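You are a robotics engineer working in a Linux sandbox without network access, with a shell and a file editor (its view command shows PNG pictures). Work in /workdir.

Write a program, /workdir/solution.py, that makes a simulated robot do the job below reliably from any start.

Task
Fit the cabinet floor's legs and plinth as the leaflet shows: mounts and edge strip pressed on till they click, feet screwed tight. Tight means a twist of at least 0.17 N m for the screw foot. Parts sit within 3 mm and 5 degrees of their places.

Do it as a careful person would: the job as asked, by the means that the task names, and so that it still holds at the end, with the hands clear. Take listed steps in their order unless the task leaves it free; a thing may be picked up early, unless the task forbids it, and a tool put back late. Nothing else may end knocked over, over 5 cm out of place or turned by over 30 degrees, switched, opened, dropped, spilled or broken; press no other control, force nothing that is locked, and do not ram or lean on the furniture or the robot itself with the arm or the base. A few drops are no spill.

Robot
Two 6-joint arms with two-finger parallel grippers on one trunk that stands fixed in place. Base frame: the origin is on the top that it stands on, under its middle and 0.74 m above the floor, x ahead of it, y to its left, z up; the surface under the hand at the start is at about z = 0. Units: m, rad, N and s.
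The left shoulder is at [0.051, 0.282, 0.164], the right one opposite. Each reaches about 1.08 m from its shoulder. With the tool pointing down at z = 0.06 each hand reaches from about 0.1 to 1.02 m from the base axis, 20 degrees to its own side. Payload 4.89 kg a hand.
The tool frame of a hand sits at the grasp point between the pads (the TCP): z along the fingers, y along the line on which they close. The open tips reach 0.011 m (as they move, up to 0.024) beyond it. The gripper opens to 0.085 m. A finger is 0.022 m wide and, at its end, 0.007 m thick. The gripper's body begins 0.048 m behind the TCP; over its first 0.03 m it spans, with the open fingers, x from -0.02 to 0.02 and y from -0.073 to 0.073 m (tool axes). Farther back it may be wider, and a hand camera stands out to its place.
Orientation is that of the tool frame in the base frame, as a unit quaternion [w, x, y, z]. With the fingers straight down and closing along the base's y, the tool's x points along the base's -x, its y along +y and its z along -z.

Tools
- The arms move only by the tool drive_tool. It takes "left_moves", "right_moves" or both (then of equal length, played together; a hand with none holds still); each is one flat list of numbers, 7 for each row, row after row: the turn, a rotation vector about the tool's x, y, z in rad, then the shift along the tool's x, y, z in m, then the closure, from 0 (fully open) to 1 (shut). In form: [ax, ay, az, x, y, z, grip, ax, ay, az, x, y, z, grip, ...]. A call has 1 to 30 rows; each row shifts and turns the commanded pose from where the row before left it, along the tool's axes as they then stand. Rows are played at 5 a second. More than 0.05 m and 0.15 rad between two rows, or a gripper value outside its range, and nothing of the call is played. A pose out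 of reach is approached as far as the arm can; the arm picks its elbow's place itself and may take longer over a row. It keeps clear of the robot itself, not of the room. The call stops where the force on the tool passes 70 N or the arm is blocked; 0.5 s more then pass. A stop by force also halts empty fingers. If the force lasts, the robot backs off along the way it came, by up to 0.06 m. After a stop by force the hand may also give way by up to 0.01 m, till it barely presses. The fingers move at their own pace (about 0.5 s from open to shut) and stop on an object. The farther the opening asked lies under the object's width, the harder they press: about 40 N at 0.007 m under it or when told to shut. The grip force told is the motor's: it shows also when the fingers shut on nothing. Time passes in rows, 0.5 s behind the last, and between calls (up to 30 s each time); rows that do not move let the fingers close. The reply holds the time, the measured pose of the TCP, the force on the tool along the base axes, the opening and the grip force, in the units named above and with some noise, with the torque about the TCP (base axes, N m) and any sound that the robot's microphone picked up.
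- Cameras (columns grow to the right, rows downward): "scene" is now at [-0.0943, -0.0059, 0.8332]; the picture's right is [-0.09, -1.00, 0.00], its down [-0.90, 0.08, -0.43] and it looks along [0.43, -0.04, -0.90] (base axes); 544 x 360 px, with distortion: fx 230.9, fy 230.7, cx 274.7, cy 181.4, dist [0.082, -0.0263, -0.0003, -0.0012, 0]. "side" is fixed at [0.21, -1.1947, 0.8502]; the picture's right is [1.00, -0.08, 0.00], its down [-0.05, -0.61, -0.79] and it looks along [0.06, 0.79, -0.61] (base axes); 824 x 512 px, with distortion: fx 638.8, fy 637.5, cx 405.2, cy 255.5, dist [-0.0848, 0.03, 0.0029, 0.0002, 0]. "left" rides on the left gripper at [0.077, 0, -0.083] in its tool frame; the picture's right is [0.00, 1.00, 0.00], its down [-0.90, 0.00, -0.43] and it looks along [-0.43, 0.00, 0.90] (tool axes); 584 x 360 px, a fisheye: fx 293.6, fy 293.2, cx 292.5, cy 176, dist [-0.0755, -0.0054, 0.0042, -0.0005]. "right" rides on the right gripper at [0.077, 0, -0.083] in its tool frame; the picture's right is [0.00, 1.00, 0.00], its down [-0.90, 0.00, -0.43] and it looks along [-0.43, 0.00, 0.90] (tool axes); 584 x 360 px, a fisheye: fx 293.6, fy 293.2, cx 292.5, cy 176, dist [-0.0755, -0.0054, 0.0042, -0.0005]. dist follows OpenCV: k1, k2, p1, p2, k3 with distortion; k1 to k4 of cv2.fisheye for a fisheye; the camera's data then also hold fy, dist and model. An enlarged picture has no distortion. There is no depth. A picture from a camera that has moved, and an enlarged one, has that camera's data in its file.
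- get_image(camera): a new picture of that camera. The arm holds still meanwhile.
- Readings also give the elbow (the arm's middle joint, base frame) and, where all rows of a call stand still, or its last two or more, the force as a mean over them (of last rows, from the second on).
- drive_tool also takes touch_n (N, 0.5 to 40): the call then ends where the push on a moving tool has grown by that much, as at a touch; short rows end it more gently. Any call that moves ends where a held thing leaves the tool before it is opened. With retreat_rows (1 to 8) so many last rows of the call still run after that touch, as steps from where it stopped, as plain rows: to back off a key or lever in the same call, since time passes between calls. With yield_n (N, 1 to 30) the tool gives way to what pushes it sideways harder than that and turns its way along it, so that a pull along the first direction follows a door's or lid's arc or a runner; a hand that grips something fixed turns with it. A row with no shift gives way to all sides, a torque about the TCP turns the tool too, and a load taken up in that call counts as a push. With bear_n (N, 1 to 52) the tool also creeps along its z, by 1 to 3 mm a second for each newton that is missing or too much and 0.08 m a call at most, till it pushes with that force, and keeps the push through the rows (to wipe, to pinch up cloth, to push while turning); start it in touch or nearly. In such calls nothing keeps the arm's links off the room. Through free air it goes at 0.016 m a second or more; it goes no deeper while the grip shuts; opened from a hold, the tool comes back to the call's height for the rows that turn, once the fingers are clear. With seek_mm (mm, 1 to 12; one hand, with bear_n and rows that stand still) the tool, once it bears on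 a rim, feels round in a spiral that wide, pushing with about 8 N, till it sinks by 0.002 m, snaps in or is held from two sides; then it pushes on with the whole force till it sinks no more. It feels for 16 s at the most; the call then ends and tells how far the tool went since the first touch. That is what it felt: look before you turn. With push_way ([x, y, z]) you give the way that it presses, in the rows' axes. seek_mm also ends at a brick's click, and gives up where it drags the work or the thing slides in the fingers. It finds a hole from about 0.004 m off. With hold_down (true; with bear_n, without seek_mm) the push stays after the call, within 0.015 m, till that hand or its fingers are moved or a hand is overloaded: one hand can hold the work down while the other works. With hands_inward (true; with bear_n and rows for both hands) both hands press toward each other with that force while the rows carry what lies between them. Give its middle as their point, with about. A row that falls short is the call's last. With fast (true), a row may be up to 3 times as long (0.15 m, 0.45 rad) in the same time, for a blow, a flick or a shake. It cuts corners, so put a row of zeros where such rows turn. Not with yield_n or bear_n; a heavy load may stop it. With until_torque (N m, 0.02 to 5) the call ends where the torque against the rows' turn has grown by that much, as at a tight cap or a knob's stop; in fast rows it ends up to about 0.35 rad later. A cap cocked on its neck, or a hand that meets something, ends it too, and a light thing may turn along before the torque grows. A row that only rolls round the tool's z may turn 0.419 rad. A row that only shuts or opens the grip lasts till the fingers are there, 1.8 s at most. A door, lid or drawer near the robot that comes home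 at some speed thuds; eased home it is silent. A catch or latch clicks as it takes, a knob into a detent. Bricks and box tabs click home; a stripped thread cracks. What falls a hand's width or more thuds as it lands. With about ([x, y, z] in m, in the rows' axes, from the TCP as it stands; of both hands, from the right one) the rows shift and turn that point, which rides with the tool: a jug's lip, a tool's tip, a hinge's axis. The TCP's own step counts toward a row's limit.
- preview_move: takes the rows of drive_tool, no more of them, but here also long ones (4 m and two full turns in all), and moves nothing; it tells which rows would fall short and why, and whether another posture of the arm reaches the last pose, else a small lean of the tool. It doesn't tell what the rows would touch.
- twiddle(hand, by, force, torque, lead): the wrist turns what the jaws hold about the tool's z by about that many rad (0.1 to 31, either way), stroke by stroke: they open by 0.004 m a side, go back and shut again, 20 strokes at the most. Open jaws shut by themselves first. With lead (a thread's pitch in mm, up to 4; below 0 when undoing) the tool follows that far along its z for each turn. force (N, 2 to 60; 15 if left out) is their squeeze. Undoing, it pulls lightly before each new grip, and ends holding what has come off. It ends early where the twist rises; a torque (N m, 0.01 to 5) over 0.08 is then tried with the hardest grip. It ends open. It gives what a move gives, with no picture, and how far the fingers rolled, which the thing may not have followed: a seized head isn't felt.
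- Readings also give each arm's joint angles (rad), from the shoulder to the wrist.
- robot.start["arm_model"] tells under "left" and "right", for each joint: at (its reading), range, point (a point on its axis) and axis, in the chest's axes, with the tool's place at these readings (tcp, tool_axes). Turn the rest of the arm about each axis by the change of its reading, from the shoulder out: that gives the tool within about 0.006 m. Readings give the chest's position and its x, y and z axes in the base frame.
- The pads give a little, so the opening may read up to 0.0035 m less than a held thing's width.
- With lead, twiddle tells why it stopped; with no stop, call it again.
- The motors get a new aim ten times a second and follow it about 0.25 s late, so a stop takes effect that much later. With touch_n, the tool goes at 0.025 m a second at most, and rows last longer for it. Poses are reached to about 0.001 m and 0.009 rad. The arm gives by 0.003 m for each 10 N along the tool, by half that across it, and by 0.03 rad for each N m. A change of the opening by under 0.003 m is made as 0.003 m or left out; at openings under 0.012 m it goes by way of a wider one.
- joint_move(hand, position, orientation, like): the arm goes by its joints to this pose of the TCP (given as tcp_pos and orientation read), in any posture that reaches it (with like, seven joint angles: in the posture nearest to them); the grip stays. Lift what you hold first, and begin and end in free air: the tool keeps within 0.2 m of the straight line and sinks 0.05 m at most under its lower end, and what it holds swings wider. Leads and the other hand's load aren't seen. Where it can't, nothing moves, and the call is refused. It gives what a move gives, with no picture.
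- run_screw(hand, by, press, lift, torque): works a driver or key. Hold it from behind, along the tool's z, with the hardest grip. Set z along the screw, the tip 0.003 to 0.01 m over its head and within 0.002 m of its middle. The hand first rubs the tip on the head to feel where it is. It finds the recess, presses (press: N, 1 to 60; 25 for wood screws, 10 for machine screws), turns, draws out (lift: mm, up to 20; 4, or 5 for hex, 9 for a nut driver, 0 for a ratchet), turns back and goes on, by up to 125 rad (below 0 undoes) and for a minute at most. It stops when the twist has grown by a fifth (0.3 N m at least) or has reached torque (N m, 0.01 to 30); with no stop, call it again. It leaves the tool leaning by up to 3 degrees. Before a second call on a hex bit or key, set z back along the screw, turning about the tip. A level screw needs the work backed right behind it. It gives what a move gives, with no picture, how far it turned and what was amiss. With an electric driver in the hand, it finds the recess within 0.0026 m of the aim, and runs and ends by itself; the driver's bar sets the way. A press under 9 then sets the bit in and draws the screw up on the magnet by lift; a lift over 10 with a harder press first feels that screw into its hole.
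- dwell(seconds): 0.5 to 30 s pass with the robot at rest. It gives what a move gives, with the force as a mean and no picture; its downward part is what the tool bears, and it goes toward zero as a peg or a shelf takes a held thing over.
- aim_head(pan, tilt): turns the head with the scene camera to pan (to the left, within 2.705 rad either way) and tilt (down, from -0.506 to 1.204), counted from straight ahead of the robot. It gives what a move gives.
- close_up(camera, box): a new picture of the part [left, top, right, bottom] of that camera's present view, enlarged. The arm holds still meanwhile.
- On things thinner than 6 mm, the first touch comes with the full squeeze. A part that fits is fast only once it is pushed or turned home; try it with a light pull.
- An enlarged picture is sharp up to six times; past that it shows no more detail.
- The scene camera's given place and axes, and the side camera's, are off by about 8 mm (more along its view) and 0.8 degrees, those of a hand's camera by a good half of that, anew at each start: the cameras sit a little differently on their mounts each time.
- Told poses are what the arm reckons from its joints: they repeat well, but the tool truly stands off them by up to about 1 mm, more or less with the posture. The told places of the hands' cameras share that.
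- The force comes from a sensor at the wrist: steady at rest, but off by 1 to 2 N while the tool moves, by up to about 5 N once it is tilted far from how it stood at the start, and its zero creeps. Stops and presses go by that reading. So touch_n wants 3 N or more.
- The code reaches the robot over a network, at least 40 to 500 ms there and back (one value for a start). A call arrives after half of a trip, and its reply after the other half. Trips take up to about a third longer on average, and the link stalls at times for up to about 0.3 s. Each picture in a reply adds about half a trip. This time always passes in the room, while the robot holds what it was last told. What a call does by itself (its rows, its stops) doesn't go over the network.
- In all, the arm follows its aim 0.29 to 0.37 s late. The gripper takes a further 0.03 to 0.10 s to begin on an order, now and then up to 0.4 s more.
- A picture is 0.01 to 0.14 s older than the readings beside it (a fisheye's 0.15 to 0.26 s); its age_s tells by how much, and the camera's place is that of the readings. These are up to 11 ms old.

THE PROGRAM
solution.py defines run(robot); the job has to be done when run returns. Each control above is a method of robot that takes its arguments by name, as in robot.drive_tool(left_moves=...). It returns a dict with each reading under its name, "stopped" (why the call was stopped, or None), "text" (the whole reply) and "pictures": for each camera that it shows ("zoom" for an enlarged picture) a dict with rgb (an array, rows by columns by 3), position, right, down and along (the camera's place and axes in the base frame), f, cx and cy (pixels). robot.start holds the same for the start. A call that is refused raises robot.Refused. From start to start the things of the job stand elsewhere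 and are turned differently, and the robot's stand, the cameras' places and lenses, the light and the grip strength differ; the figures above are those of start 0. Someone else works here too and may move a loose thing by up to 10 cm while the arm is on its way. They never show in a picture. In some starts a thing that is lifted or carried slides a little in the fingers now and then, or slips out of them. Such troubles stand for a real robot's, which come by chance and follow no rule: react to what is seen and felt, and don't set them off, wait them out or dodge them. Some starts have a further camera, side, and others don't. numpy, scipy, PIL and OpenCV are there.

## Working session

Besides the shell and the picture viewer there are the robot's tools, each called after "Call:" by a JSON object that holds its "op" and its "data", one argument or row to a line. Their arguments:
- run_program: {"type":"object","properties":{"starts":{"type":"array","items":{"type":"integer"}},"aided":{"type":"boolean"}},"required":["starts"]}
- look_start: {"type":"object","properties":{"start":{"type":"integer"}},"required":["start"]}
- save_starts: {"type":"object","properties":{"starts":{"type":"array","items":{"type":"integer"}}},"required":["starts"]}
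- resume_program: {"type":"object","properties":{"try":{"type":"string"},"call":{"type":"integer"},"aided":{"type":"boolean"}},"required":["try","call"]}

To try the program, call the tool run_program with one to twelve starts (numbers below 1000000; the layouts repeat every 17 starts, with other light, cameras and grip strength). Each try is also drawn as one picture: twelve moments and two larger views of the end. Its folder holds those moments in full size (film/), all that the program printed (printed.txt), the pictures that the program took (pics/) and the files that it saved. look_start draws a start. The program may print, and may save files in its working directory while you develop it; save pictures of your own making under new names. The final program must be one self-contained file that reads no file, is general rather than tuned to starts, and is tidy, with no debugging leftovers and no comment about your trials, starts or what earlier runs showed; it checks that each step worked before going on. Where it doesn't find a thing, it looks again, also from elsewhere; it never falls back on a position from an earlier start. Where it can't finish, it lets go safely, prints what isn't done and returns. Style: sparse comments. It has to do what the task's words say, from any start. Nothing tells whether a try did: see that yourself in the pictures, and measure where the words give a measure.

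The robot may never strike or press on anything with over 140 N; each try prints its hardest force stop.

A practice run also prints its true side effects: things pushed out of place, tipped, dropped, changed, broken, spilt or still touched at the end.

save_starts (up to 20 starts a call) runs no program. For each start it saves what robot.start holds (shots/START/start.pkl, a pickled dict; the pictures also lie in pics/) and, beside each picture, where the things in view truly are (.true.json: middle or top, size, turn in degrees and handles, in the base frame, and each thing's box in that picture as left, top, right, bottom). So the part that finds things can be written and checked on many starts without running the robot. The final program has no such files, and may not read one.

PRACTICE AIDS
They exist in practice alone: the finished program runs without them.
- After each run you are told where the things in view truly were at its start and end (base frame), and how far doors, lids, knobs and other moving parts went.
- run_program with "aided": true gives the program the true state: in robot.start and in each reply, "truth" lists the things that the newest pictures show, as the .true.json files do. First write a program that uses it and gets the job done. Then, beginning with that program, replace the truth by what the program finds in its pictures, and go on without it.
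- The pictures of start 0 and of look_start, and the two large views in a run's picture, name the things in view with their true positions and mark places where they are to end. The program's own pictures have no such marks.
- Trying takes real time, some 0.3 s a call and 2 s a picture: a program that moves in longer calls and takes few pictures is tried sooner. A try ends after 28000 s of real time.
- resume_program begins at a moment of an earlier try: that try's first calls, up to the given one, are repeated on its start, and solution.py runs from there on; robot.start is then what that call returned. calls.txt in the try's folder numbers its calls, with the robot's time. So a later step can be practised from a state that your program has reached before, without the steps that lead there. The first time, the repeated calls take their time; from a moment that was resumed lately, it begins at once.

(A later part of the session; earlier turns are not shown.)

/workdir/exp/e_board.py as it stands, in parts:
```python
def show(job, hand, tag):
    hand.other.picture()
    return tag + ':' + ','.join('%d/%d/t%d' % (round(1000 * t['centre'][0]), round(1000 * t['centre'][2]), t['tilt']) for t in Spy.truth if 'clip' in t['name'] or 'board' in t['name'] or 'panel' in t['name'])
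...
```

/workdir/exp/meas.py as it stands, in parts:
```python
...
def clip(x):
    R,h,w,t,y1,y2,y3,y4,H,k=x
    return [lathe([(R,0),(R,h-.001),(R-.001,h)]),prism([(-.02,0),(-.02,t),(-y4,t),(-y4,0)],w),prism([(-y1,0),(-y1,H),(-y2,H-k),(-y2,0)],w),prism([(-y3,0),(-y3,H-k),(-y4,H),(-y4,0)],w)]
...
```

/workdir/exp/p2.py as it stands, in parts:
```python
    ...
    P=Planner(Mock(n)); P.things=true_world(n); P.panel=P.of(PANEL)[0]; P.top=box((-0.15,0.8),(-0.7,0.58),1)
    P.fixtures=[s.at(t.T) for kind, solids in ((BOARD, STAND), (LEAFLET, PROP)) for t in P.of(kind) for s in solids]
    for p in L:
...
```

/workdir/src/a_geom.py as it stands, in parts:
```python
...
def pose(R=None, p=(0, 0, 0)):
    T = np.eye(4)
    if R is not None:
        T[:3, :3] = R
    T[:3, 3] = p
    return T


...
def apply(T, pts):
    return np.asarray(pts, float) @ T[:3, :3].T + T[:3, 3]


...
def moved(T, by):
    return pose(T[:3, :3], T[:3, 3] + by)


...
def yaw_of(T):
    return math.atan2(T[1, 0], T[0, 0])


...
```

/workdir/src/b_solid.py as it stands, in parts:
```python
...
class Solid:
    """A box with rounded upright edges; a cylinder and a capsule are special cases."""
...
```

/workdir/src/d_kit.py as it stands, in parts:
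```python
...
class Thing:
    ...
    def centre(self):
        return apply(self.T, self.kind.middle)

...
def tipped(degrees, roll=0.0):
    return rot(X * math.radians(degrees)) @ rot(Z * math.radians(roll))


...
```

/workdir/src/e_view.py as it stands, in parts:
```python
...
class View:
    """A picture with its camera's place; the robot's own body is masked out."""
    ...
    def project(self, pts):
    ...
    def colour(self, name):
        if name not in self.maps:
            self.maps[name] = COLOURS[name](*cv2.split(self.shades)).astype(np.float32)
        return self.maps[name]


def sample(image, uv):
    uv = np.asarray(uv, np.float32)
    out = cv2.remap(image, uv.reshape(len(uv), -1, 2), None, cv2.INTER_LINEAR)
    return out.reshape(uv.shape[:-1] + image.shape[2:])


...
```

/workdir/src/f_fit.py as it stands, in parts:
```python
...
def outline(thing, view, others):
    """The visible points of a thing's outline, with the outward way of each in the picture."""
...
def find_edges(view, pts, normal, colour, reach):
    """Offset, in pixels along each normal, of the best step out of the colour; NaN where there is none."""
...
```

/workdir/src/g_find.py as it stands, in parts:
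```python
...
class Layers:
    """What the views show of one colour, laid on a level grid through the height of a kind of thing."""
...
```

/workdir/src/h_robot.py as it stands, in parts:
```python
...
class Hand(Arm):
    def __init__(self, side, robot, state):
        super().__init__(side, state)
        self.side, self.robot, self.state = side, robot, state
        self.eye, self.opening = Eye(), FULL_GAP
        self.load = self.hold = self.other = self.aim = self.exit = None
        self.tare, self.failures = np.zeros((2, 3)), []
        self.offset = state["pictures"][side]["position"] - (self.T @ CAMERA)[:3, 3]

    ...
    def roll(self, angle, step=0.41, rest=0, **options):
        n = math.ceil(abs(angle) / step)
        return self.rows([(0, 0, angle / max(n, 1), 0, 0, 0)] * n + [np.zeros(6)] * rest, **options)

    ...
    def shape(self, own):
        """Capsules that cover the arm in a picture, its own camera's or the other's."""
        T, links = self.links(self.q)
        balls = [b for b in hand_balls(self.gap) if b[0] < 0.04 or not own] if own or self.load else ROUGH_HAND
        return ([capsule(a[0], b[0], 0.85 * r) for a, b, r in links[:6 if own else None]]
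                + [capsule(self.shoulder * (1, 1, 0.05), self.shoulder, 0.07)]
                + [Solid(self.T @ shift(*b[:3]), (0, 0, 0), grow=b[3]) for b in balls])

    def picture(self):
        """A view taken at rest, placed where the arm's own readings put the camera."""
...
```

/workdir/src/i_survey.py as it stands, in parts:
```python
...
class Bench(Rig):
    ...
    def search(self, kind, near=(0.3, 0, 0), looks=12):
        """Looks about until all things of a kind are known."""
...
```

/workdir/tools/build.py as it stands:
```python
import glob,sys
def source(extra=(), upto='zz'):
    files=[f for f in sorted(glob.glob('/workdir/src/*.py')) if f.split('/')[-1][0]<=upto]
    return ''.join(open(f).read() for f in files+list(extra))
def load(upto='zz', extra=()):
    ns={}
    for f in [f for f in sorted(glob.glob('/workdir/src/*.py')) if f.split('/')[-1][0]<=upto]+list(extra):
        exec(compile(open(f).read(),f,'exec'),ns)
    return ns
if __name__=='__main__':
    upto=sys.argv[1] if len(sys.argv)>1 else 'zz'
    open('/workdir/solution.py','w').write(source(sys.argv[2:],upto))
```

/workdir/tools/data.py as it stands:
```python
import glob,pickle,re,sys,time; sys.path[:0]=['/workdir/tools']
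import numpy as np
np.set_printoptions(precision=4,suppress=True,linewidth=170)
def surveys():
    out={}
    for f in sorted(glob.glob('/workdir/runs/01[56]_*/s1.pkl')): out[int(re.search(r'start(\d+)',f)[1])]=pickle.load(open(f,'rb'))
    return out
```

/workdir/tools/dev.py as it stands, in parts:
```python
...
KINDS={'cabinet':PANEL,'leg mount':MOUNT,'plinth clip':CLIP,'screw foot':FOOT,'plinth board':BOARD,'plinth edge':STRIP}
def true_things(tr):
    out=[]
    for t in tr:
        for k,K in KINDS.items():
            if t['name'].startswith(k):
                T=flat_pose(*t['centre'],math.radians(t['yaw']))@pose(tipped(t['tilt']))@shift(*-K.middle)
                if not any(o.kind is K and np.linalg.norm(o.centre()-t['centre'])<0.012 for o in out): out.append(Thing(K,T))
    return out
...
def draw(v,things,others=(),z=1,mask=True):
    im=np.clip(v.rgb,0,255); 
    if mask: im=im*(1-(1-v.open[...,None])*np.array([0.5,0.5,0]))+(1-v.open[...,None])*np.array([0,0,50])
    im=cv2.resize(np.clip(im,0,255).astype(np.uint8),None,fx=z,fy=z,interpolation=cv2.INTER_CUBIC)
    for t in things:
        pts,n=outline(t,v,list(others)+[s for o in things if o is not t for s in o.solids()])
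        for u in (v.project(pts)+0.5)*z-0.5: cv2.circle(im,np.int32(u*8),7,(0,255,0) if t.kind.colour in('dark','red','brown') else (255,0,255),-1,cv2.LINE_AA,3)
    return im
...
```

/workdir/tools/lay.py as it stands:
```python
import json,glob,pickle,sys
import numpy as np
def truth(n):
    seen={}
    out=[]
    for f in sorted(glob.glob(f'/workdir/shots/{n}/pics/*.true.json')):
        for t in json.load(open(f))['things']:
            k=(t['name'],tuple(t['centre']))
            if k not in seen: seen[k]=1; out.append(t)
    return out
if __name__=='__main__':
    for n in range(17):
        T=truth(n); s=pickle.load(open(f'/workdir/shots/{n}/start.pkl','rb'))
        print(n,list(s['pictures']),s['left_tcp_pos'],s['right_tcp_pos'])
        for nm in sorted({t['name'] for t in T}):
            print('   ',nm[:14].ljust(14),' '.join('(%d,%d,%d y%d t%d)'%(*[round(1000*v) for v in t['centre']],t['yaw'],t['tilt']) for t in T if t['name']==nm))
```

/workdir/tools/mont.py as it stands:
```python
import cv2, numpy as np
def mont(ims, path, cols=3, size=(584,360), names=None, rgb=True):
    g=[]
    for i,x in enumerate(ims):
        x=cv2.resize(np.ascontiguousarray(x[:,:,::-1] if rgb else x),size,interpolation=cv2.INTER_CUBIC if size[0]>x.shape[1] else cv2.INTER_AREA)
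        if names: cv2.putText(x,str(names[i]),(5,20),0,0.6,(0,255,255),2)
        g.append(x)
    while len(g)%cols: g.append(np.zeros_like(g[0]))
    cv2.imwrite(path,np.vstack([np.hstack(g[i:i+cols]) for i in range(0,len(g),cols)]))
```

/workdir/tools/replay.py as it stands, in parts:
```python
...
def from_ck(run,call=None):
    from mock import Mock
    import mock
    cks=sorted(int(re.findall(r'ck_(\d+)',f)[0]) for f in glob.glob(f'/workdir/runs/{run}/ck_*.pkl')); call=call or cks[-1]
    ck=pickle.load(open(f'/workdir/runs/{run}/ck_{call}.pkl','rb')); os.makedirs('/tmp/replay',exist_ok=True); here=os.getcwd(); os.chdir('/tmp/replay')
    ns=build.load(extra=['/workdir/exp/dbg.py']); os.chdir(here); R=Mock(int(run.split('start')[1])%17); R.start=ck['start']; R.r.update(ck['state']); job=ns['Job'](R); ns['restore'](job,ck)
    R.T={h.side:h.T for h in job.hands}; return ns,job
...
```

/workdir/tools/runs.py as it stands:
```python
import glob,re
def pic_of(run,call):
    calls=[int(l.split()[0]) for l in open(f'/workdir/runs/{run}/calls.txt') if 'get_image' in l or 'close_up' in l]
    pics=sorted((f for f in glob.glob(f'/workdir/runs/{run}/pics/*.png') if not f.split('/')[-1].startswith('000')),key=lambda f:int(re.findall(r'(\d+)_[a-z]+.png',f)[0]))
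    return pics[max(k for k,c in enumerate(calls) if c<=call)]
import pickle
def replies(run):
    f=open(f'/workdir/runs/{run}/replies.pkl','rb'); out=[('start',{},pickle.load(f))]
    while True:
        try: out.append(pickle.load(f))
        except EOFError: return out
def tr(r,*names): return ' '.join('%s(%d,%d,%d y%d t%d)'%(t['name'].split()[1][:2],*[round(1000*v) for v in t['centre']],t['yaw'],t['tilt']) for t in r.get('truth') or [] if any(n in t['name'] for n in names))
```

```bash
cd /workdir && cat tools/dev.py | head -60; cat > tools/show.py <<'E'
import sys; sys.path.insert(0,'/workdir/tools')
import cv2, os
from runs import pic_of
from mont import mont
# show.py RUN:CALL ...
args=[a.split(':') for a in sys.argv[1:]]
ims=[cv2.imread(pic_of(r,int(c))) for r,c in args]
if os.path.exists('/workdir/v/a.png'): os.remove('/workdir/v/a.png')
mont(ims,'/workdir/v/a.png',cols=min(3,len(ims)) if len(ims)!=4 else 2,names=[r[4:]+' '+c for r,c in args],rgb=False)
E
python tools/show.py 028_start2:516 028_start2:518 028_start2:528 028_start11:566 028_start11:567 028_start10:566
```

```text
import sys,os; sys.path[:0]=['/workdir/tools']
from data import *
from mont import mont
import build; globals().update(build.load())
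from lay import truth
KINDS={'cabinet':PANEL,'leg mount':MOUNT,'plinth clip':CLIP,'screw foot':FOOT,'plinth board':BOARD,'plinth edge':STRIP}
def true_things(tr):
    out=[]
    for t in tr:
        for k,K in KINDS.items():
            if t['name'].startswith(k):
                T=flat_pose(*t['centre'],math.radians(t['yaw']))@pose(tipped(t['tilt']))@shift(*-K.middle)
                if not any(o.kind is K and np.linalg.norm(o.centre()-t['centre'])<0.012 for o in out): out.append(Thing(K,T))
    return out
def robot_mask(arms,q,side,gap=FULL_GAP):
    out=[capsule((0,0,0),(-0.1,0,0.85),0.045),capsule((0,0,0.01),(0,0,0.08),0.05)]
    for s,a in arms.items():
        T,links=a.links(q[s])
        out+=[capsule(p[0],r[0],rad*0.85) for p,r,rad in links[:9 if s!=side else 6]]+[capsule(a.shoulder*(1,1,0.1),a.shoulder,0.065)]
        b=ROUGH_HAND if s!=side else hand_balls(gap)
        out+=[Solid(T[0]@shift(*r[:3]),(0,0,0),grow=r[3]) for r in b if r[0]<0.04 or s!=side]
    return out
def survey_views(n,d):
    st=pickle.load(open(f'/workdir/shots/{n%17}/start.pkl','rb')); arms={s:Arm(s,st) for s in('left','right')}; eyes={s:Eye() for s in arms}
    V=[View(p,eyes[p['side']],robot_mask(arms,p['q'],p['side'])) for p in d['views']]
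    for v,p in zip(V,d['views']): v.tag=p['tag']
    return V,eyes
def draw(v,things,others=(),z=1,mask=True):
    im=np.clip(v.rgb,0,255); 
    if mask: im=im*(1-(1-v.open[...,None])*np.array([0.5,0.5,0]))+(1-v.open[...,None])*np.array([0,0,50])
    im=cv2.resize(np.clip(im,0,255).astype(np.uint8),None,fx=z,fy=z,interpolation=cv2.INTER_CUBIC)
    for t in things:
        pts,n=outline(t,v,list(others)+[s for o in things if o is not t for s in o.solids()])
        for u in (v.project(pts)+0.5)*z-0.5: cv2.circle(im,np.int32(u*8),7,(0,255,0) if t.kind.colour in('dark','red','brown') else (255,0,255),-1,cv2.LINE_AA,3)
    return im
def calibrated(n,d):
    st=pickle.load(open(f'/workdir/shots/{n%17}/start.pkl','rb')); arms={s:Arm(s,st) for s in('left','right')}; eyes={s:Eye() for s in arms}
    for s,T in pickle.load(open('/workdir/exp/eyes.pkl','rb'))[n].items(): eyes[s].T=T
    V=[View(p,eyes[p['side']],robot_mask(arms,p['q'],p['side'])) for p in d['views']]
    for v,p in zip(V,d['views']): v.tag=p['tag']
    return V
def ortho(V,z,x=(-0.1,0.85),y=(-0.75,0.75),res=0.001,grid=0.05):
    gy,gx=np.meshgrid(np.arange(y[1],y[0],-res),np.arange(x[1],x[0],-res)); P=np.dstack([gx,gy,0*gx+z]); acc=0; W=1e-9
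    for v in V:
        uv=v.project(P); w=sample(v.open,uv)*(0.4/np.linalg.norm(P-v.T[:3,3],axis=2))**12*((v.T[2,3]-z)/np.linalg.norm(P-v.T[:3,3],axis=2))**20
        acc=acc+sample(v.rgb,uv)*w[...,None]; W=W+w[...,None]
    im=(acc/W).astype(np.uint8)
    if grid:
        for a in np.arange(math.ceil(x[0]/grid)*grid,x[1],grid):
            r=int(round((x[1]-a)/res)); im[min(r,len(im)-1),::4]=(0,0,255); cv2.putText(im,'%d'%round(a*1000),(0,r),0,0.35,(0,0,255))
        for b in np.arange(math.ceil(y[0]/grid)*grid,y[1],grid):
            c=int(round((y[1]-b)/res)); im[::4,min(c,im.shape[1]-1)]=(0,0,255); cv2.putText(im,'%d'%round(b*1000),(c,10),0,0.35,(0,0,255))
    return im
def plan_picture(V,things,bench=None,res=0.0025,x=(-0.1,0.85),y=(-0.85,0.85)):
    im=ortho(V,0.02,x,y,res,0); px=lambda p: np.int32(np.column_stack([(y[1]-p[:,1])/res,(x[1]-p[:,0])/res]))
    if bench is not None: cv2.polylines(im,[cv2.convexHull(px(bench.corners()))],True,(255,255,0))
    for t in things:
        for c in t.kind.corners: cv2.polylines(im,[cv2.convexHull(px(apply(t.T,c)))],True,(255,0,255))
        cv2.putText(im,t.kind.name[:2]+('%d'%(100*t.score) if hasattr(t,'score') else ''),px(t.centre()[None])[0]+(8,-8),0,0.4,(0,0,255))
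    return im
```

View /workdir/v/a.png

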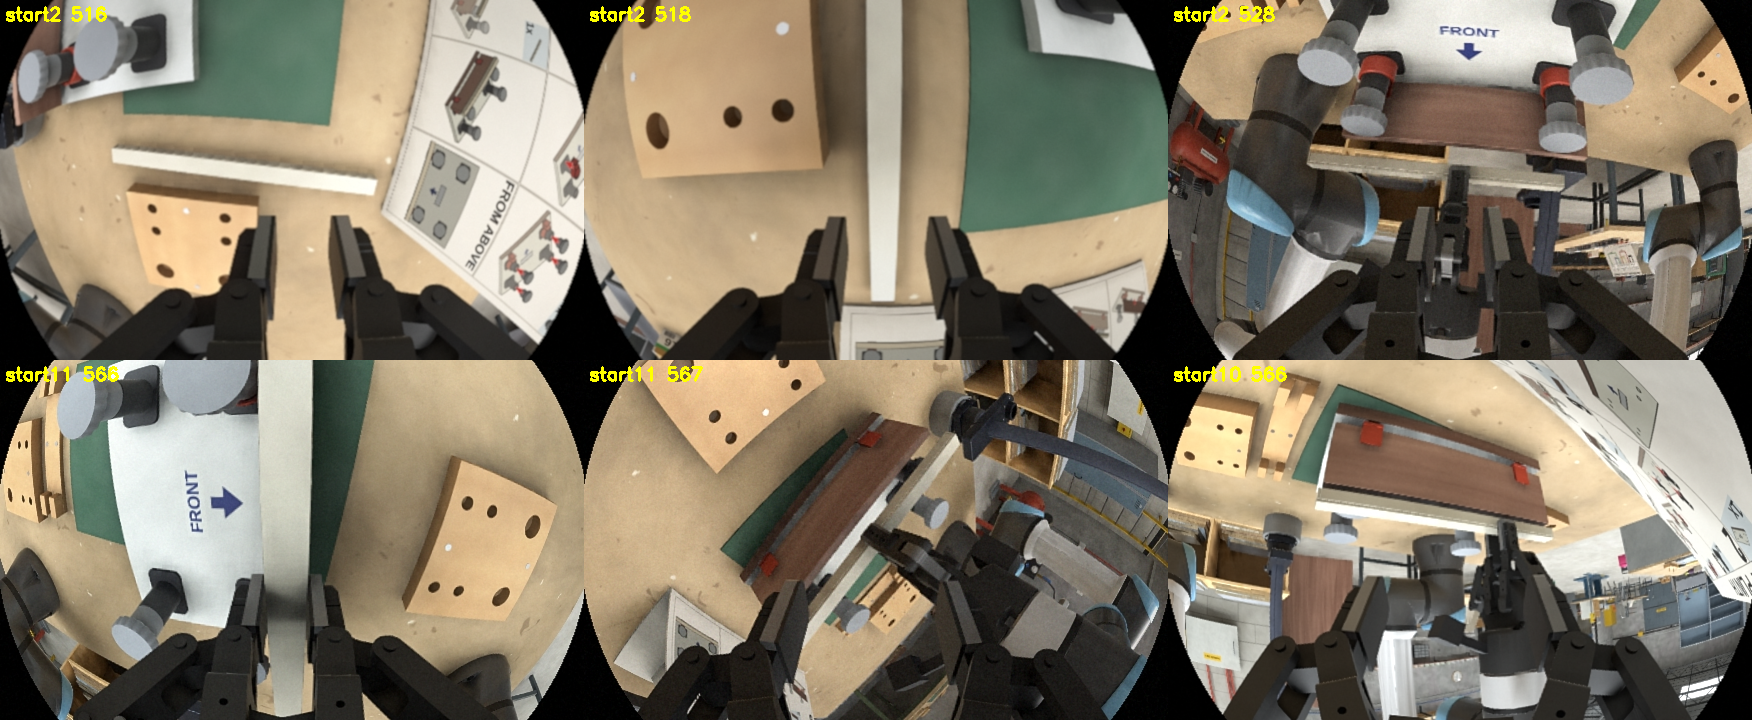

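```bash
cd /workdir && cat > exp/q2.py <<'E'
import sys,glob; sys.path.insert(0,'tools')
import numpy as np
from runs import replies
from scipy.spatial.transform import Rotation as Ro
for run in sorted(g.split('/')[-1] for p in sys.argv[1:] for g in glob.glob('runs/'+p)):
    try: R=replies(run)
    except Exception: continue
    out=[]
    for s in 'left','right':
        last=None
        for i,(name,kw,o) in enumerate(R):
            if name!='drive_tool' or s+'_moves' not in kw: continue
            p=np.array(o[s+'_tcp_pos']); M=Ro.from_quat(np.roll(o[s+'_orientation'],-1)).as_matrix()
            tr=[t for t in o.get('truth') or [] if any(k in t['name'] for k in('mount','clip','foot','plinth b','strip'))]
            if o[s+'_grip_force']<10 or o[s+'_finger_gap']<0.005 or not tr: last=None; continue
            if last is None:
                t=min(tr,key=lambda t:np.linalg.norm(t['centre']-p)*(0.3 if t['size'][0]>0.2 and o[s+'_finger_gap']<0.021 else 1)); nm=t['name']
            c=[M.T@(t['centre']-p)*1000 for t in tr if t['name']==nm]
            if not c: continue
            c=min(c,key=lambda v:np.linalg.norm(v-(last[0] if last else 0)))
            pushed=bool(kw.get('bear_n')) or np.linalg.norm(o[s+'_force'])>6
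            if last is not None and 2<np.linalg.norm(c-last[0])<40 and not pushed and not last[1]: out.append('#%d %s d=%s down=%s'%(i,nm.split()[1],np.round(c-last[0]).astype(int).tolist(),np.round(-M[2],1).tolist()))
            last=(c,pushed)
    print(run,'; '.join(out))
E
python exp/q2.py '021*' '028*'
```

```text
021_start0 #212 mount d=[-2, 0, 1] down=[-0.5, -0.0, 0.9]
021_start13 #636 foot d=[-3, 1, 4] down=[-0.8, -0.0, 0.6]
021_start3 
021_start5 
021_start7 
021_start8 #162 mount d=[5, 0, 2] down=[0.7, 0.0, 0.7]
028_start0 
028_start1 
028_start10 
028_start11 
028_start2 #116 mount d=[0, 0, 2] down=[-0.9, -0.0, 0.5]
028_start4 
028_start6 
028_start9 #841 edge d=[2, 0, 2] down=[0.3, -0.0, 0.9]
```

```bash
cd /workdir && cat > tools/past.py <<'E'
"""job_at(run, call): the program's model at the last checkpoint before a call; view_at(job, call): that call's picture."""
import sys,glob,os; sys.path[:0]=['/workdir/tools']
from dev import *
import build as _b; NS=_b.load(); globals().update(NS)
from runs import replies, pic_of
import dev; dev.__dict__.update(NS); KINDS.update({k:NS[v.name.upper()] for k,v in KINDS.items()})
class Fake:
    Refused=Exception
    def __init__(s,R): s.start=R[0][2]
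def job_at(run,call):
    R=replies(run); s=Job(Fake(R)); s.R,s.run=R,run
    cks=[int(f.split('_')[-1][:-4]) for f in glob.glob(f'/workdir/runs/{run}/ck_*.pkl')]
    ck=pickle.load(open(f'/workdir/runs/{run}/ck_{max([c for c in cks if c<=call] or [min(cks)])}.pkl','rb'))
    s.things=[Thing(NS[k],T,sc) for k,T,sc in ck['things']]; s.panel=s.of(PANEL)[0]
    s.top,s.fixtures=Solid(*ck['top']),[Solid(*f) for f in ck['fixtures']]
    for k,(i,k.place,k.done,k.turned) in ((k,v) for k,v in zip(s.slots,ck['slots'])): k.part=None if i is None else s.things[i]
    for h,v in zip(s.hands,ck['hands']): h.eye.T,h.eye.tone,h.opening,_=v
    goto(s,call); return s
def goto(s,call):
    for n,kw,o in s.R[max(1,call-30):call+1]:
        if n!='get_image': s.state.update(o)
def view_at(s,call):
    goto(s,call); n,kw,o=s.R[call]; assert n=='get_image',call
    h=s.hands[kw['camera']=='right']; p=dict(o['pictures'][h.side]); p['rgb']=cv2.imread(pic_of(s.run,call))[:,:,::-1]; p['position']=p['position']-h.offset
    return View(p,h.eye,POST+h.shape(True)+h.other.shape(False))
def truth_at(s,call,kind):
    for c in range(call,0,-1):
        t=[t for t in true_things(s.R[c][2].get('truth') or []) if t.kind is kind]
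        if t: return t
def images(s,a,b): return [c for c in range(a,b+1) if s.R[c][0]=='get_image']
def save(ims,cols=3,size=(584,360),names=None):
    if os.path.exists('/workdir/v/a.png'): os.remove('/workdir/v/a.png')
    mont(ims,'/workdir/v/a.png',cols,size,names)
E
cat > exp/q3.py <<'E'
import sys; sys.path.insert(0,'tools')
from past import *
s=job_at('028_start2',512); st=s.of(STRIP)[0]; print(st.centre(), s.of(LEAFLET)[0].T[:3,3], yaw_of(s.of(LEAFLET)[0].T), s.of(LEAFLET)[0].centre())
V=[view_at(s,c) for c in images(s,513,516)]
known=[t for t in s.things if t is not st]
L=Layers(STRIP,V,s.top,known,st.centre(),0.04)
ims=[draw(v,[st]+s.of(LEAFLET)) for v in V]+[np.uint8(np.clip(np.dstack([l[1]*60,l[2]*200,l[2]*200]),0,255)) for l in L.layers]
save(ims,2)
E
OMP_NUM_THREADS=1 python exp/q3.py; grep -m1 survey runs/028_start2/log.txt
```

```text
[ 0.4187 -0.0767  0.0022] [0.6301 0.09   0.    ] -1.6255961518803683 [0.63   0.09   0.1333]
  123 #38 survey pa77(198.5,160.2,11.2) bo80(340.4,361,46.5) le93(630,90,133.3) bl80(299.5,484,12.6) bl72(299.7,-183.1,11.3) mo87(144.5,-175.6,19.6) mo83(174.9,548.2,19.8) mo79(438.2,101.6,22.2) mo74(387.7,246.1,20.4) st73(418.7,-76.7,2.2) cl72(509.8,-226.9,12.7) fo90(471.5,297.3,27.7) fo89(339.5,-333.9,27.4) fo83(402.8,472.9,27.6) fo82(229.1,-291.7,28) ca65(735.5,-382.9,30) cl73(545.5,556.8,13.4) [38.2s]
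```

View /workdir/v/a.png

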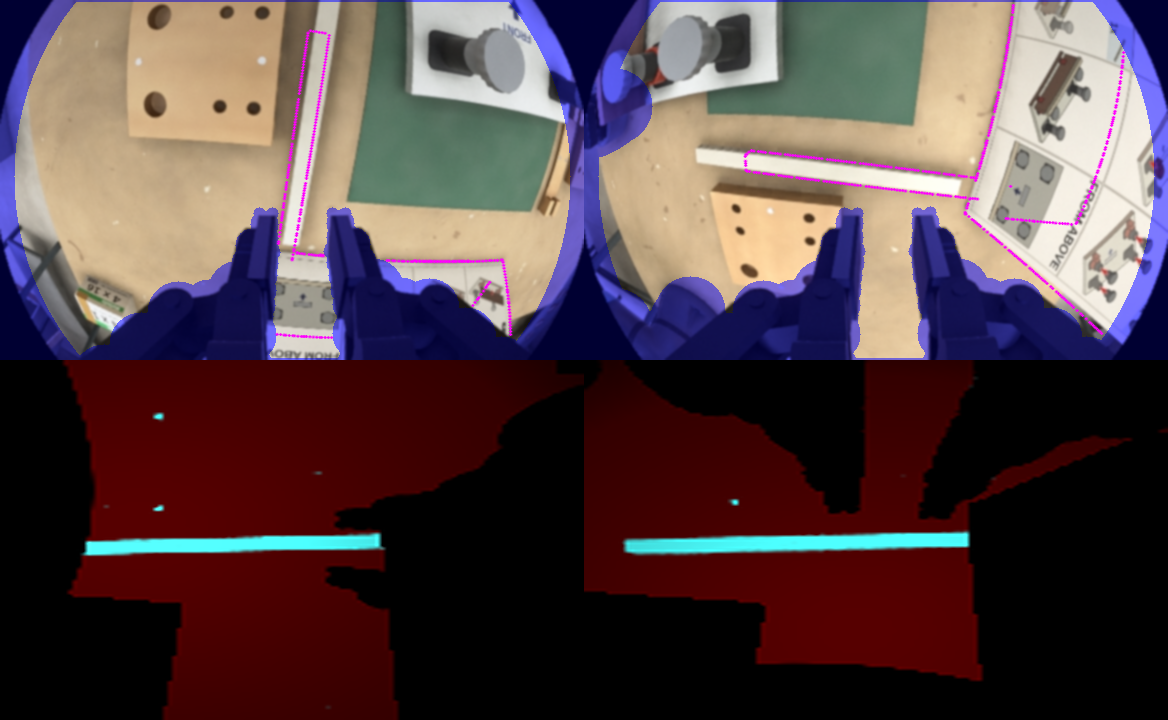

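```bash
cd /workdir && cat > exp/q3.py <<'E'
import sys; sys.path.insert(0,'tools')
from past import *
import re
ims=[]
for run,calls in (('028_start10',(565,566)),('028_start11',(566,567)),('028_start6',(579,580)),('028_start0',(664,665)),('028_start4',(559,560))):
    s=job_at(run,calls[0])
    for c in images(s,calls[0]-1,calls[1])[-2:]:
        v=view_at(s,c); t=truth_at(s,c,STRIP)[0]; h=s.hands[s.R[c][1]['camera']=='right']
        own=h.gap<0.02
        hh=h if own else h.other
        tt=Thing(STRIP,hh.T@pose(tipped(180),(0,0,0))); R=tt.T[:3,:3]; tt.T=moved(tt.T,t.centre()-tt.centre())
        if own:
            P=inv(hh.T)@tt.T; tt.T=hh.T@moved(P,Y*-P[1,3])
        pts,n=outline(tt,v,[]); m,_=find_edges(v,pts,n,'grey',0.003); far=np.linalg.norm(pts-v.T[:3,3],axis=1); loc=apply(inv(tt.T),pts); mm=m*far/v.focal[0]*1000
        print(run,c,'own' if own else 'side',' '.join('%s:%.1f(%d/%d)'%(k,np.nanmedian(mm[q]),(~np.isnan(mm[q])).sum(),q.sum()) for k,q in (('top+',(loc[:,2]>0.0149)&(loc[:,1]>0.0094)),('top-',(loc[:,2]>0.0149)&(loc[:,1]<-0.0094)),('bot',(loc[:,2]<1e-4)&(abs(loc[:,1])>0.0094)),('e+',loc[:,0]>0.1514),('e-',loc[:,0]<-0.1514)) if q.any()))
        if not own:
            u=v.project(tt.centre()); im=draw(v,[tt],z=3,mask=False); a=int(np.clip(u[0]*3-584,0,584)); b=int(np.clip(u[1]*3-240,0,600)); ims.append(im[b:b+480,a:a+1168])
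save(ims[:4],2,(876,360))
E
OMP_NUM_THREADS=1 python exp/q3.py 2>&1 | grep -v -i warn
```

```text
  print(run,c,'own' if own else 'side',' '.join('%s:%.1f(%d/%d)'%(k,np.nanmedian(mm[q]),(~np.isnan(mm[q])).sum(),q.sum()) for k,q in (('top+',(loc[:,2]>0.0149)&(loc[:,1]>0.0094)),('top-',(loc[:,2]>0.0149)&(loc[:,1]<-0.0094)),('bot',(loc[:,2]<1e-4)&(abs(loc[:,1])>0.0094)),('e+',loc[:,0]>0.1514),('e-',loc[:,0]<-0.1514)) if q.any()))
028_start10 565 own top+:-0.5(42/43) top-:-0.3(44/44) e-:-0.6(7/7)
028_start10 566 side top+:-0.1(34/34) bot:-0.1(33/61) e+:-0.2(8/8) e-:-0.4(7/7)
028_start11 566 own top+:-0.3(46/46) top-:-0.0(38/39)
028_start11 567 side top+:0.0(59/60) bot:-0.3(1/41) e+:nan(0/1)
028_start6 579 own top+:-0.8(43/46) top-:0.1(47/48)
028_start6 580 side top+:0.5(52/52) bot:-0.9(53/54) e+:-0.1(6/8)
028_start0 664 own top+:-0.5(43/44) top-:-0.3(43/43)
028_start0 665 own top+:-1.2(3/39) top-:1.2(9/38) e+:nan(0/7)
028_start4 559 own top+:-0.6(45/49) top-:0.2(45/46)
028_start4 560 side top-:1.0(44/44) bot:-1.3(50/57) e+:0.1(7/7) e-:0.4(6/7)
```

View /workdir/v/a.png

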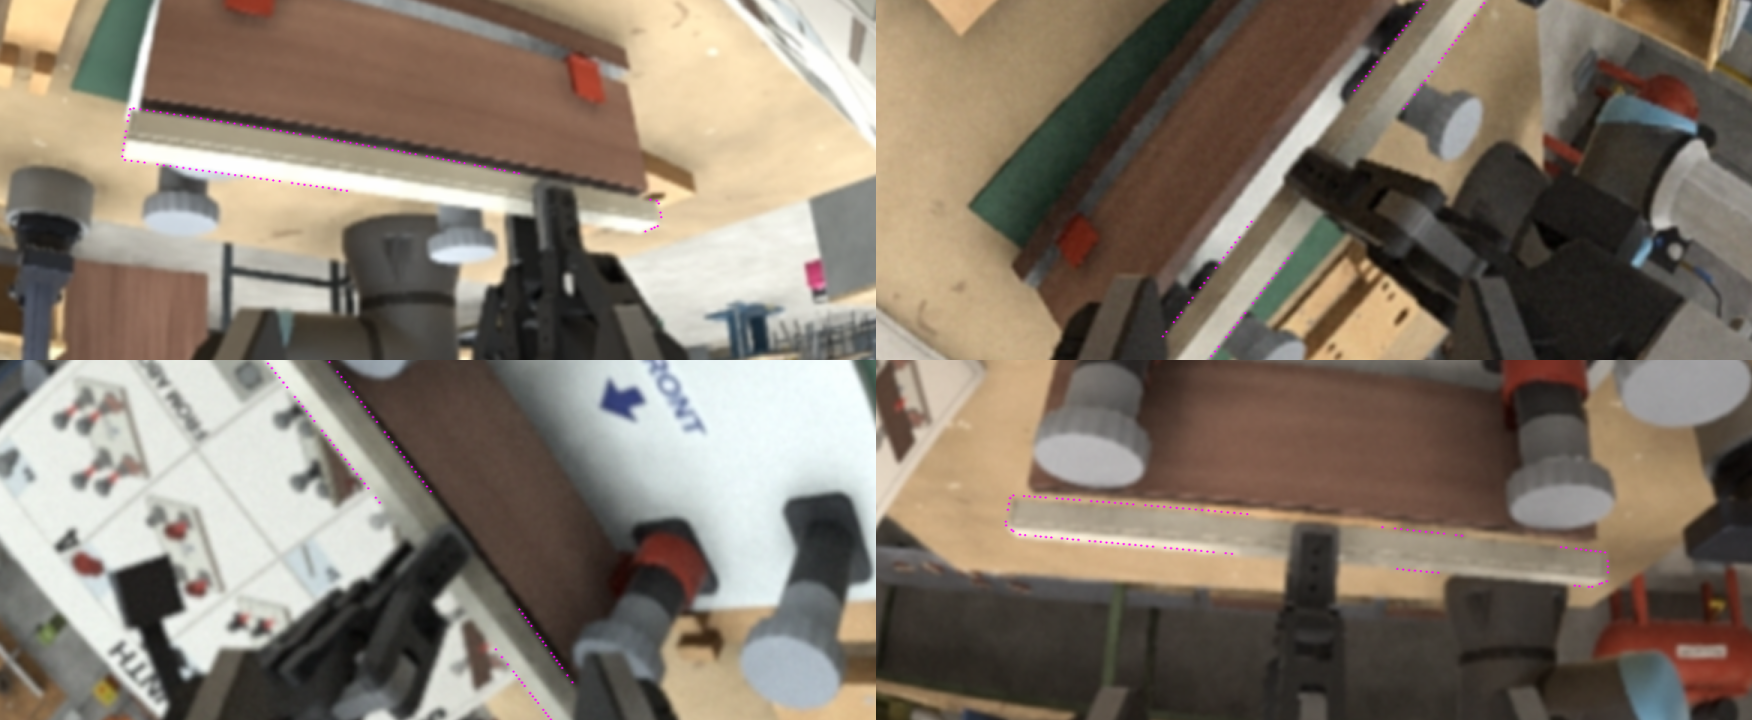

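```bash
cd /workdir && cat > exp/q3.py <<'E'
import sys; sys.path.insert(0,'tools')
from past import *
import re
for run in sorted(glob.glob('runs/028_*')):
    run=run[5:]; log=open(f'runs/{run}/log.txt').read(); a=[m for m in re.finditer(r'next_move \w+ strip',log)][0].start()
    c=int(re.search(r'#(\d+) watch',log[a:]).group(1))+2
    s=job_at(run,c); v=view_at(s,c); t=truth_at(s,c,STRIP)[0]; hh=s.hands[s.R[c][1]['camera']!='right']
    tt=Thing(STRIP,hh.T@pose(tipped(180),(0,0,0))); tt.T=moved(tt.T,t.centre()-tt.centre())
    side=np.sign(apply(inv(tt.T),v.T[:3,3])[1]); xs=np.linspace(-.14,.14,29); out=''
    for nm,y,z in ('side',side*0.009,0.006),('top',0,0.015):
        uv=v.project(apply(tt.T,[(x,y,z) for x in xs])); ok=sample(v.open,uv)>0.99; sh=sample(v.shades,uv)[ok]
        out+=' %s %s %s grey %.2f'%(nm,np.round(np.percentile(sh,15,0),2),np.round(np.percentile(sh,85,0),2),sample(v.colour('grey'),uv)[ok].mean())
    print(run[9:],out)
E
OMP_NUM_THREADS=1 python exp/q3.py 2>&1 | grep -v -i warn | sed -E 's/ +/ /g'
```

```text
0 side [-0.11 -0.1 -0.12] [-0.07 -0.09 -0.12] grey 0.87 top [ 0.26 -0.13 -0.16] [ 0.33 -0.1 -0.15] grey 0.96
1 side [-0.2 -0.08 -0.11] [-0.13 -0.07 -0.1 ] grey 0.70 top [ 0.16 -0.12 -0.17] [ 0.37 -0.11 -0.16] grey 1.00
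10 side [-0.11 -0.07 -0.08] [-0.05 -0.06 -0.07] grey 0.16 top [ 0.38 -0.11 -0.22] [ 0.39 -0.11 -0.22] grey 1.00
11 side [-0.34 -0.03 -0.04] [-0.11 -0. -0.02] grey 0.00 top [ 0.24 -0.12 -0.17] [ 0.37 -0.11 -0.15] grey 0.98
2 side [-0. -0.1 -0.11] [ 0.08 -0.07 -0.09] grey 0.50 top [ 0.23 -0.11 -0.15] [ 0.33 -0.1 -0.14] grey 0.92
4 side [ 0. -0.11 -0.15] [ 0.1 -0.1 -0.14] grey 0.98 top [ 0.2 -0.12 -0.17] [ 0.33 -0.1 -0.14] grey 0.95
6 side [-0.42 -0.09 -0.11] [-0.09 -0.06 -0.09] grey 0.66 top [ 0.16 -0.11 -0.16] [ 0.35 -0.11 -0.14] grey 0.95
9 side [-0.88 -0.16 -0.27] [ 0.28 0.17 -0.04] grey 0.70 top [-1.25 -0.07 -0.17] [-0.3 0.22 0.31] grey 0.40
```

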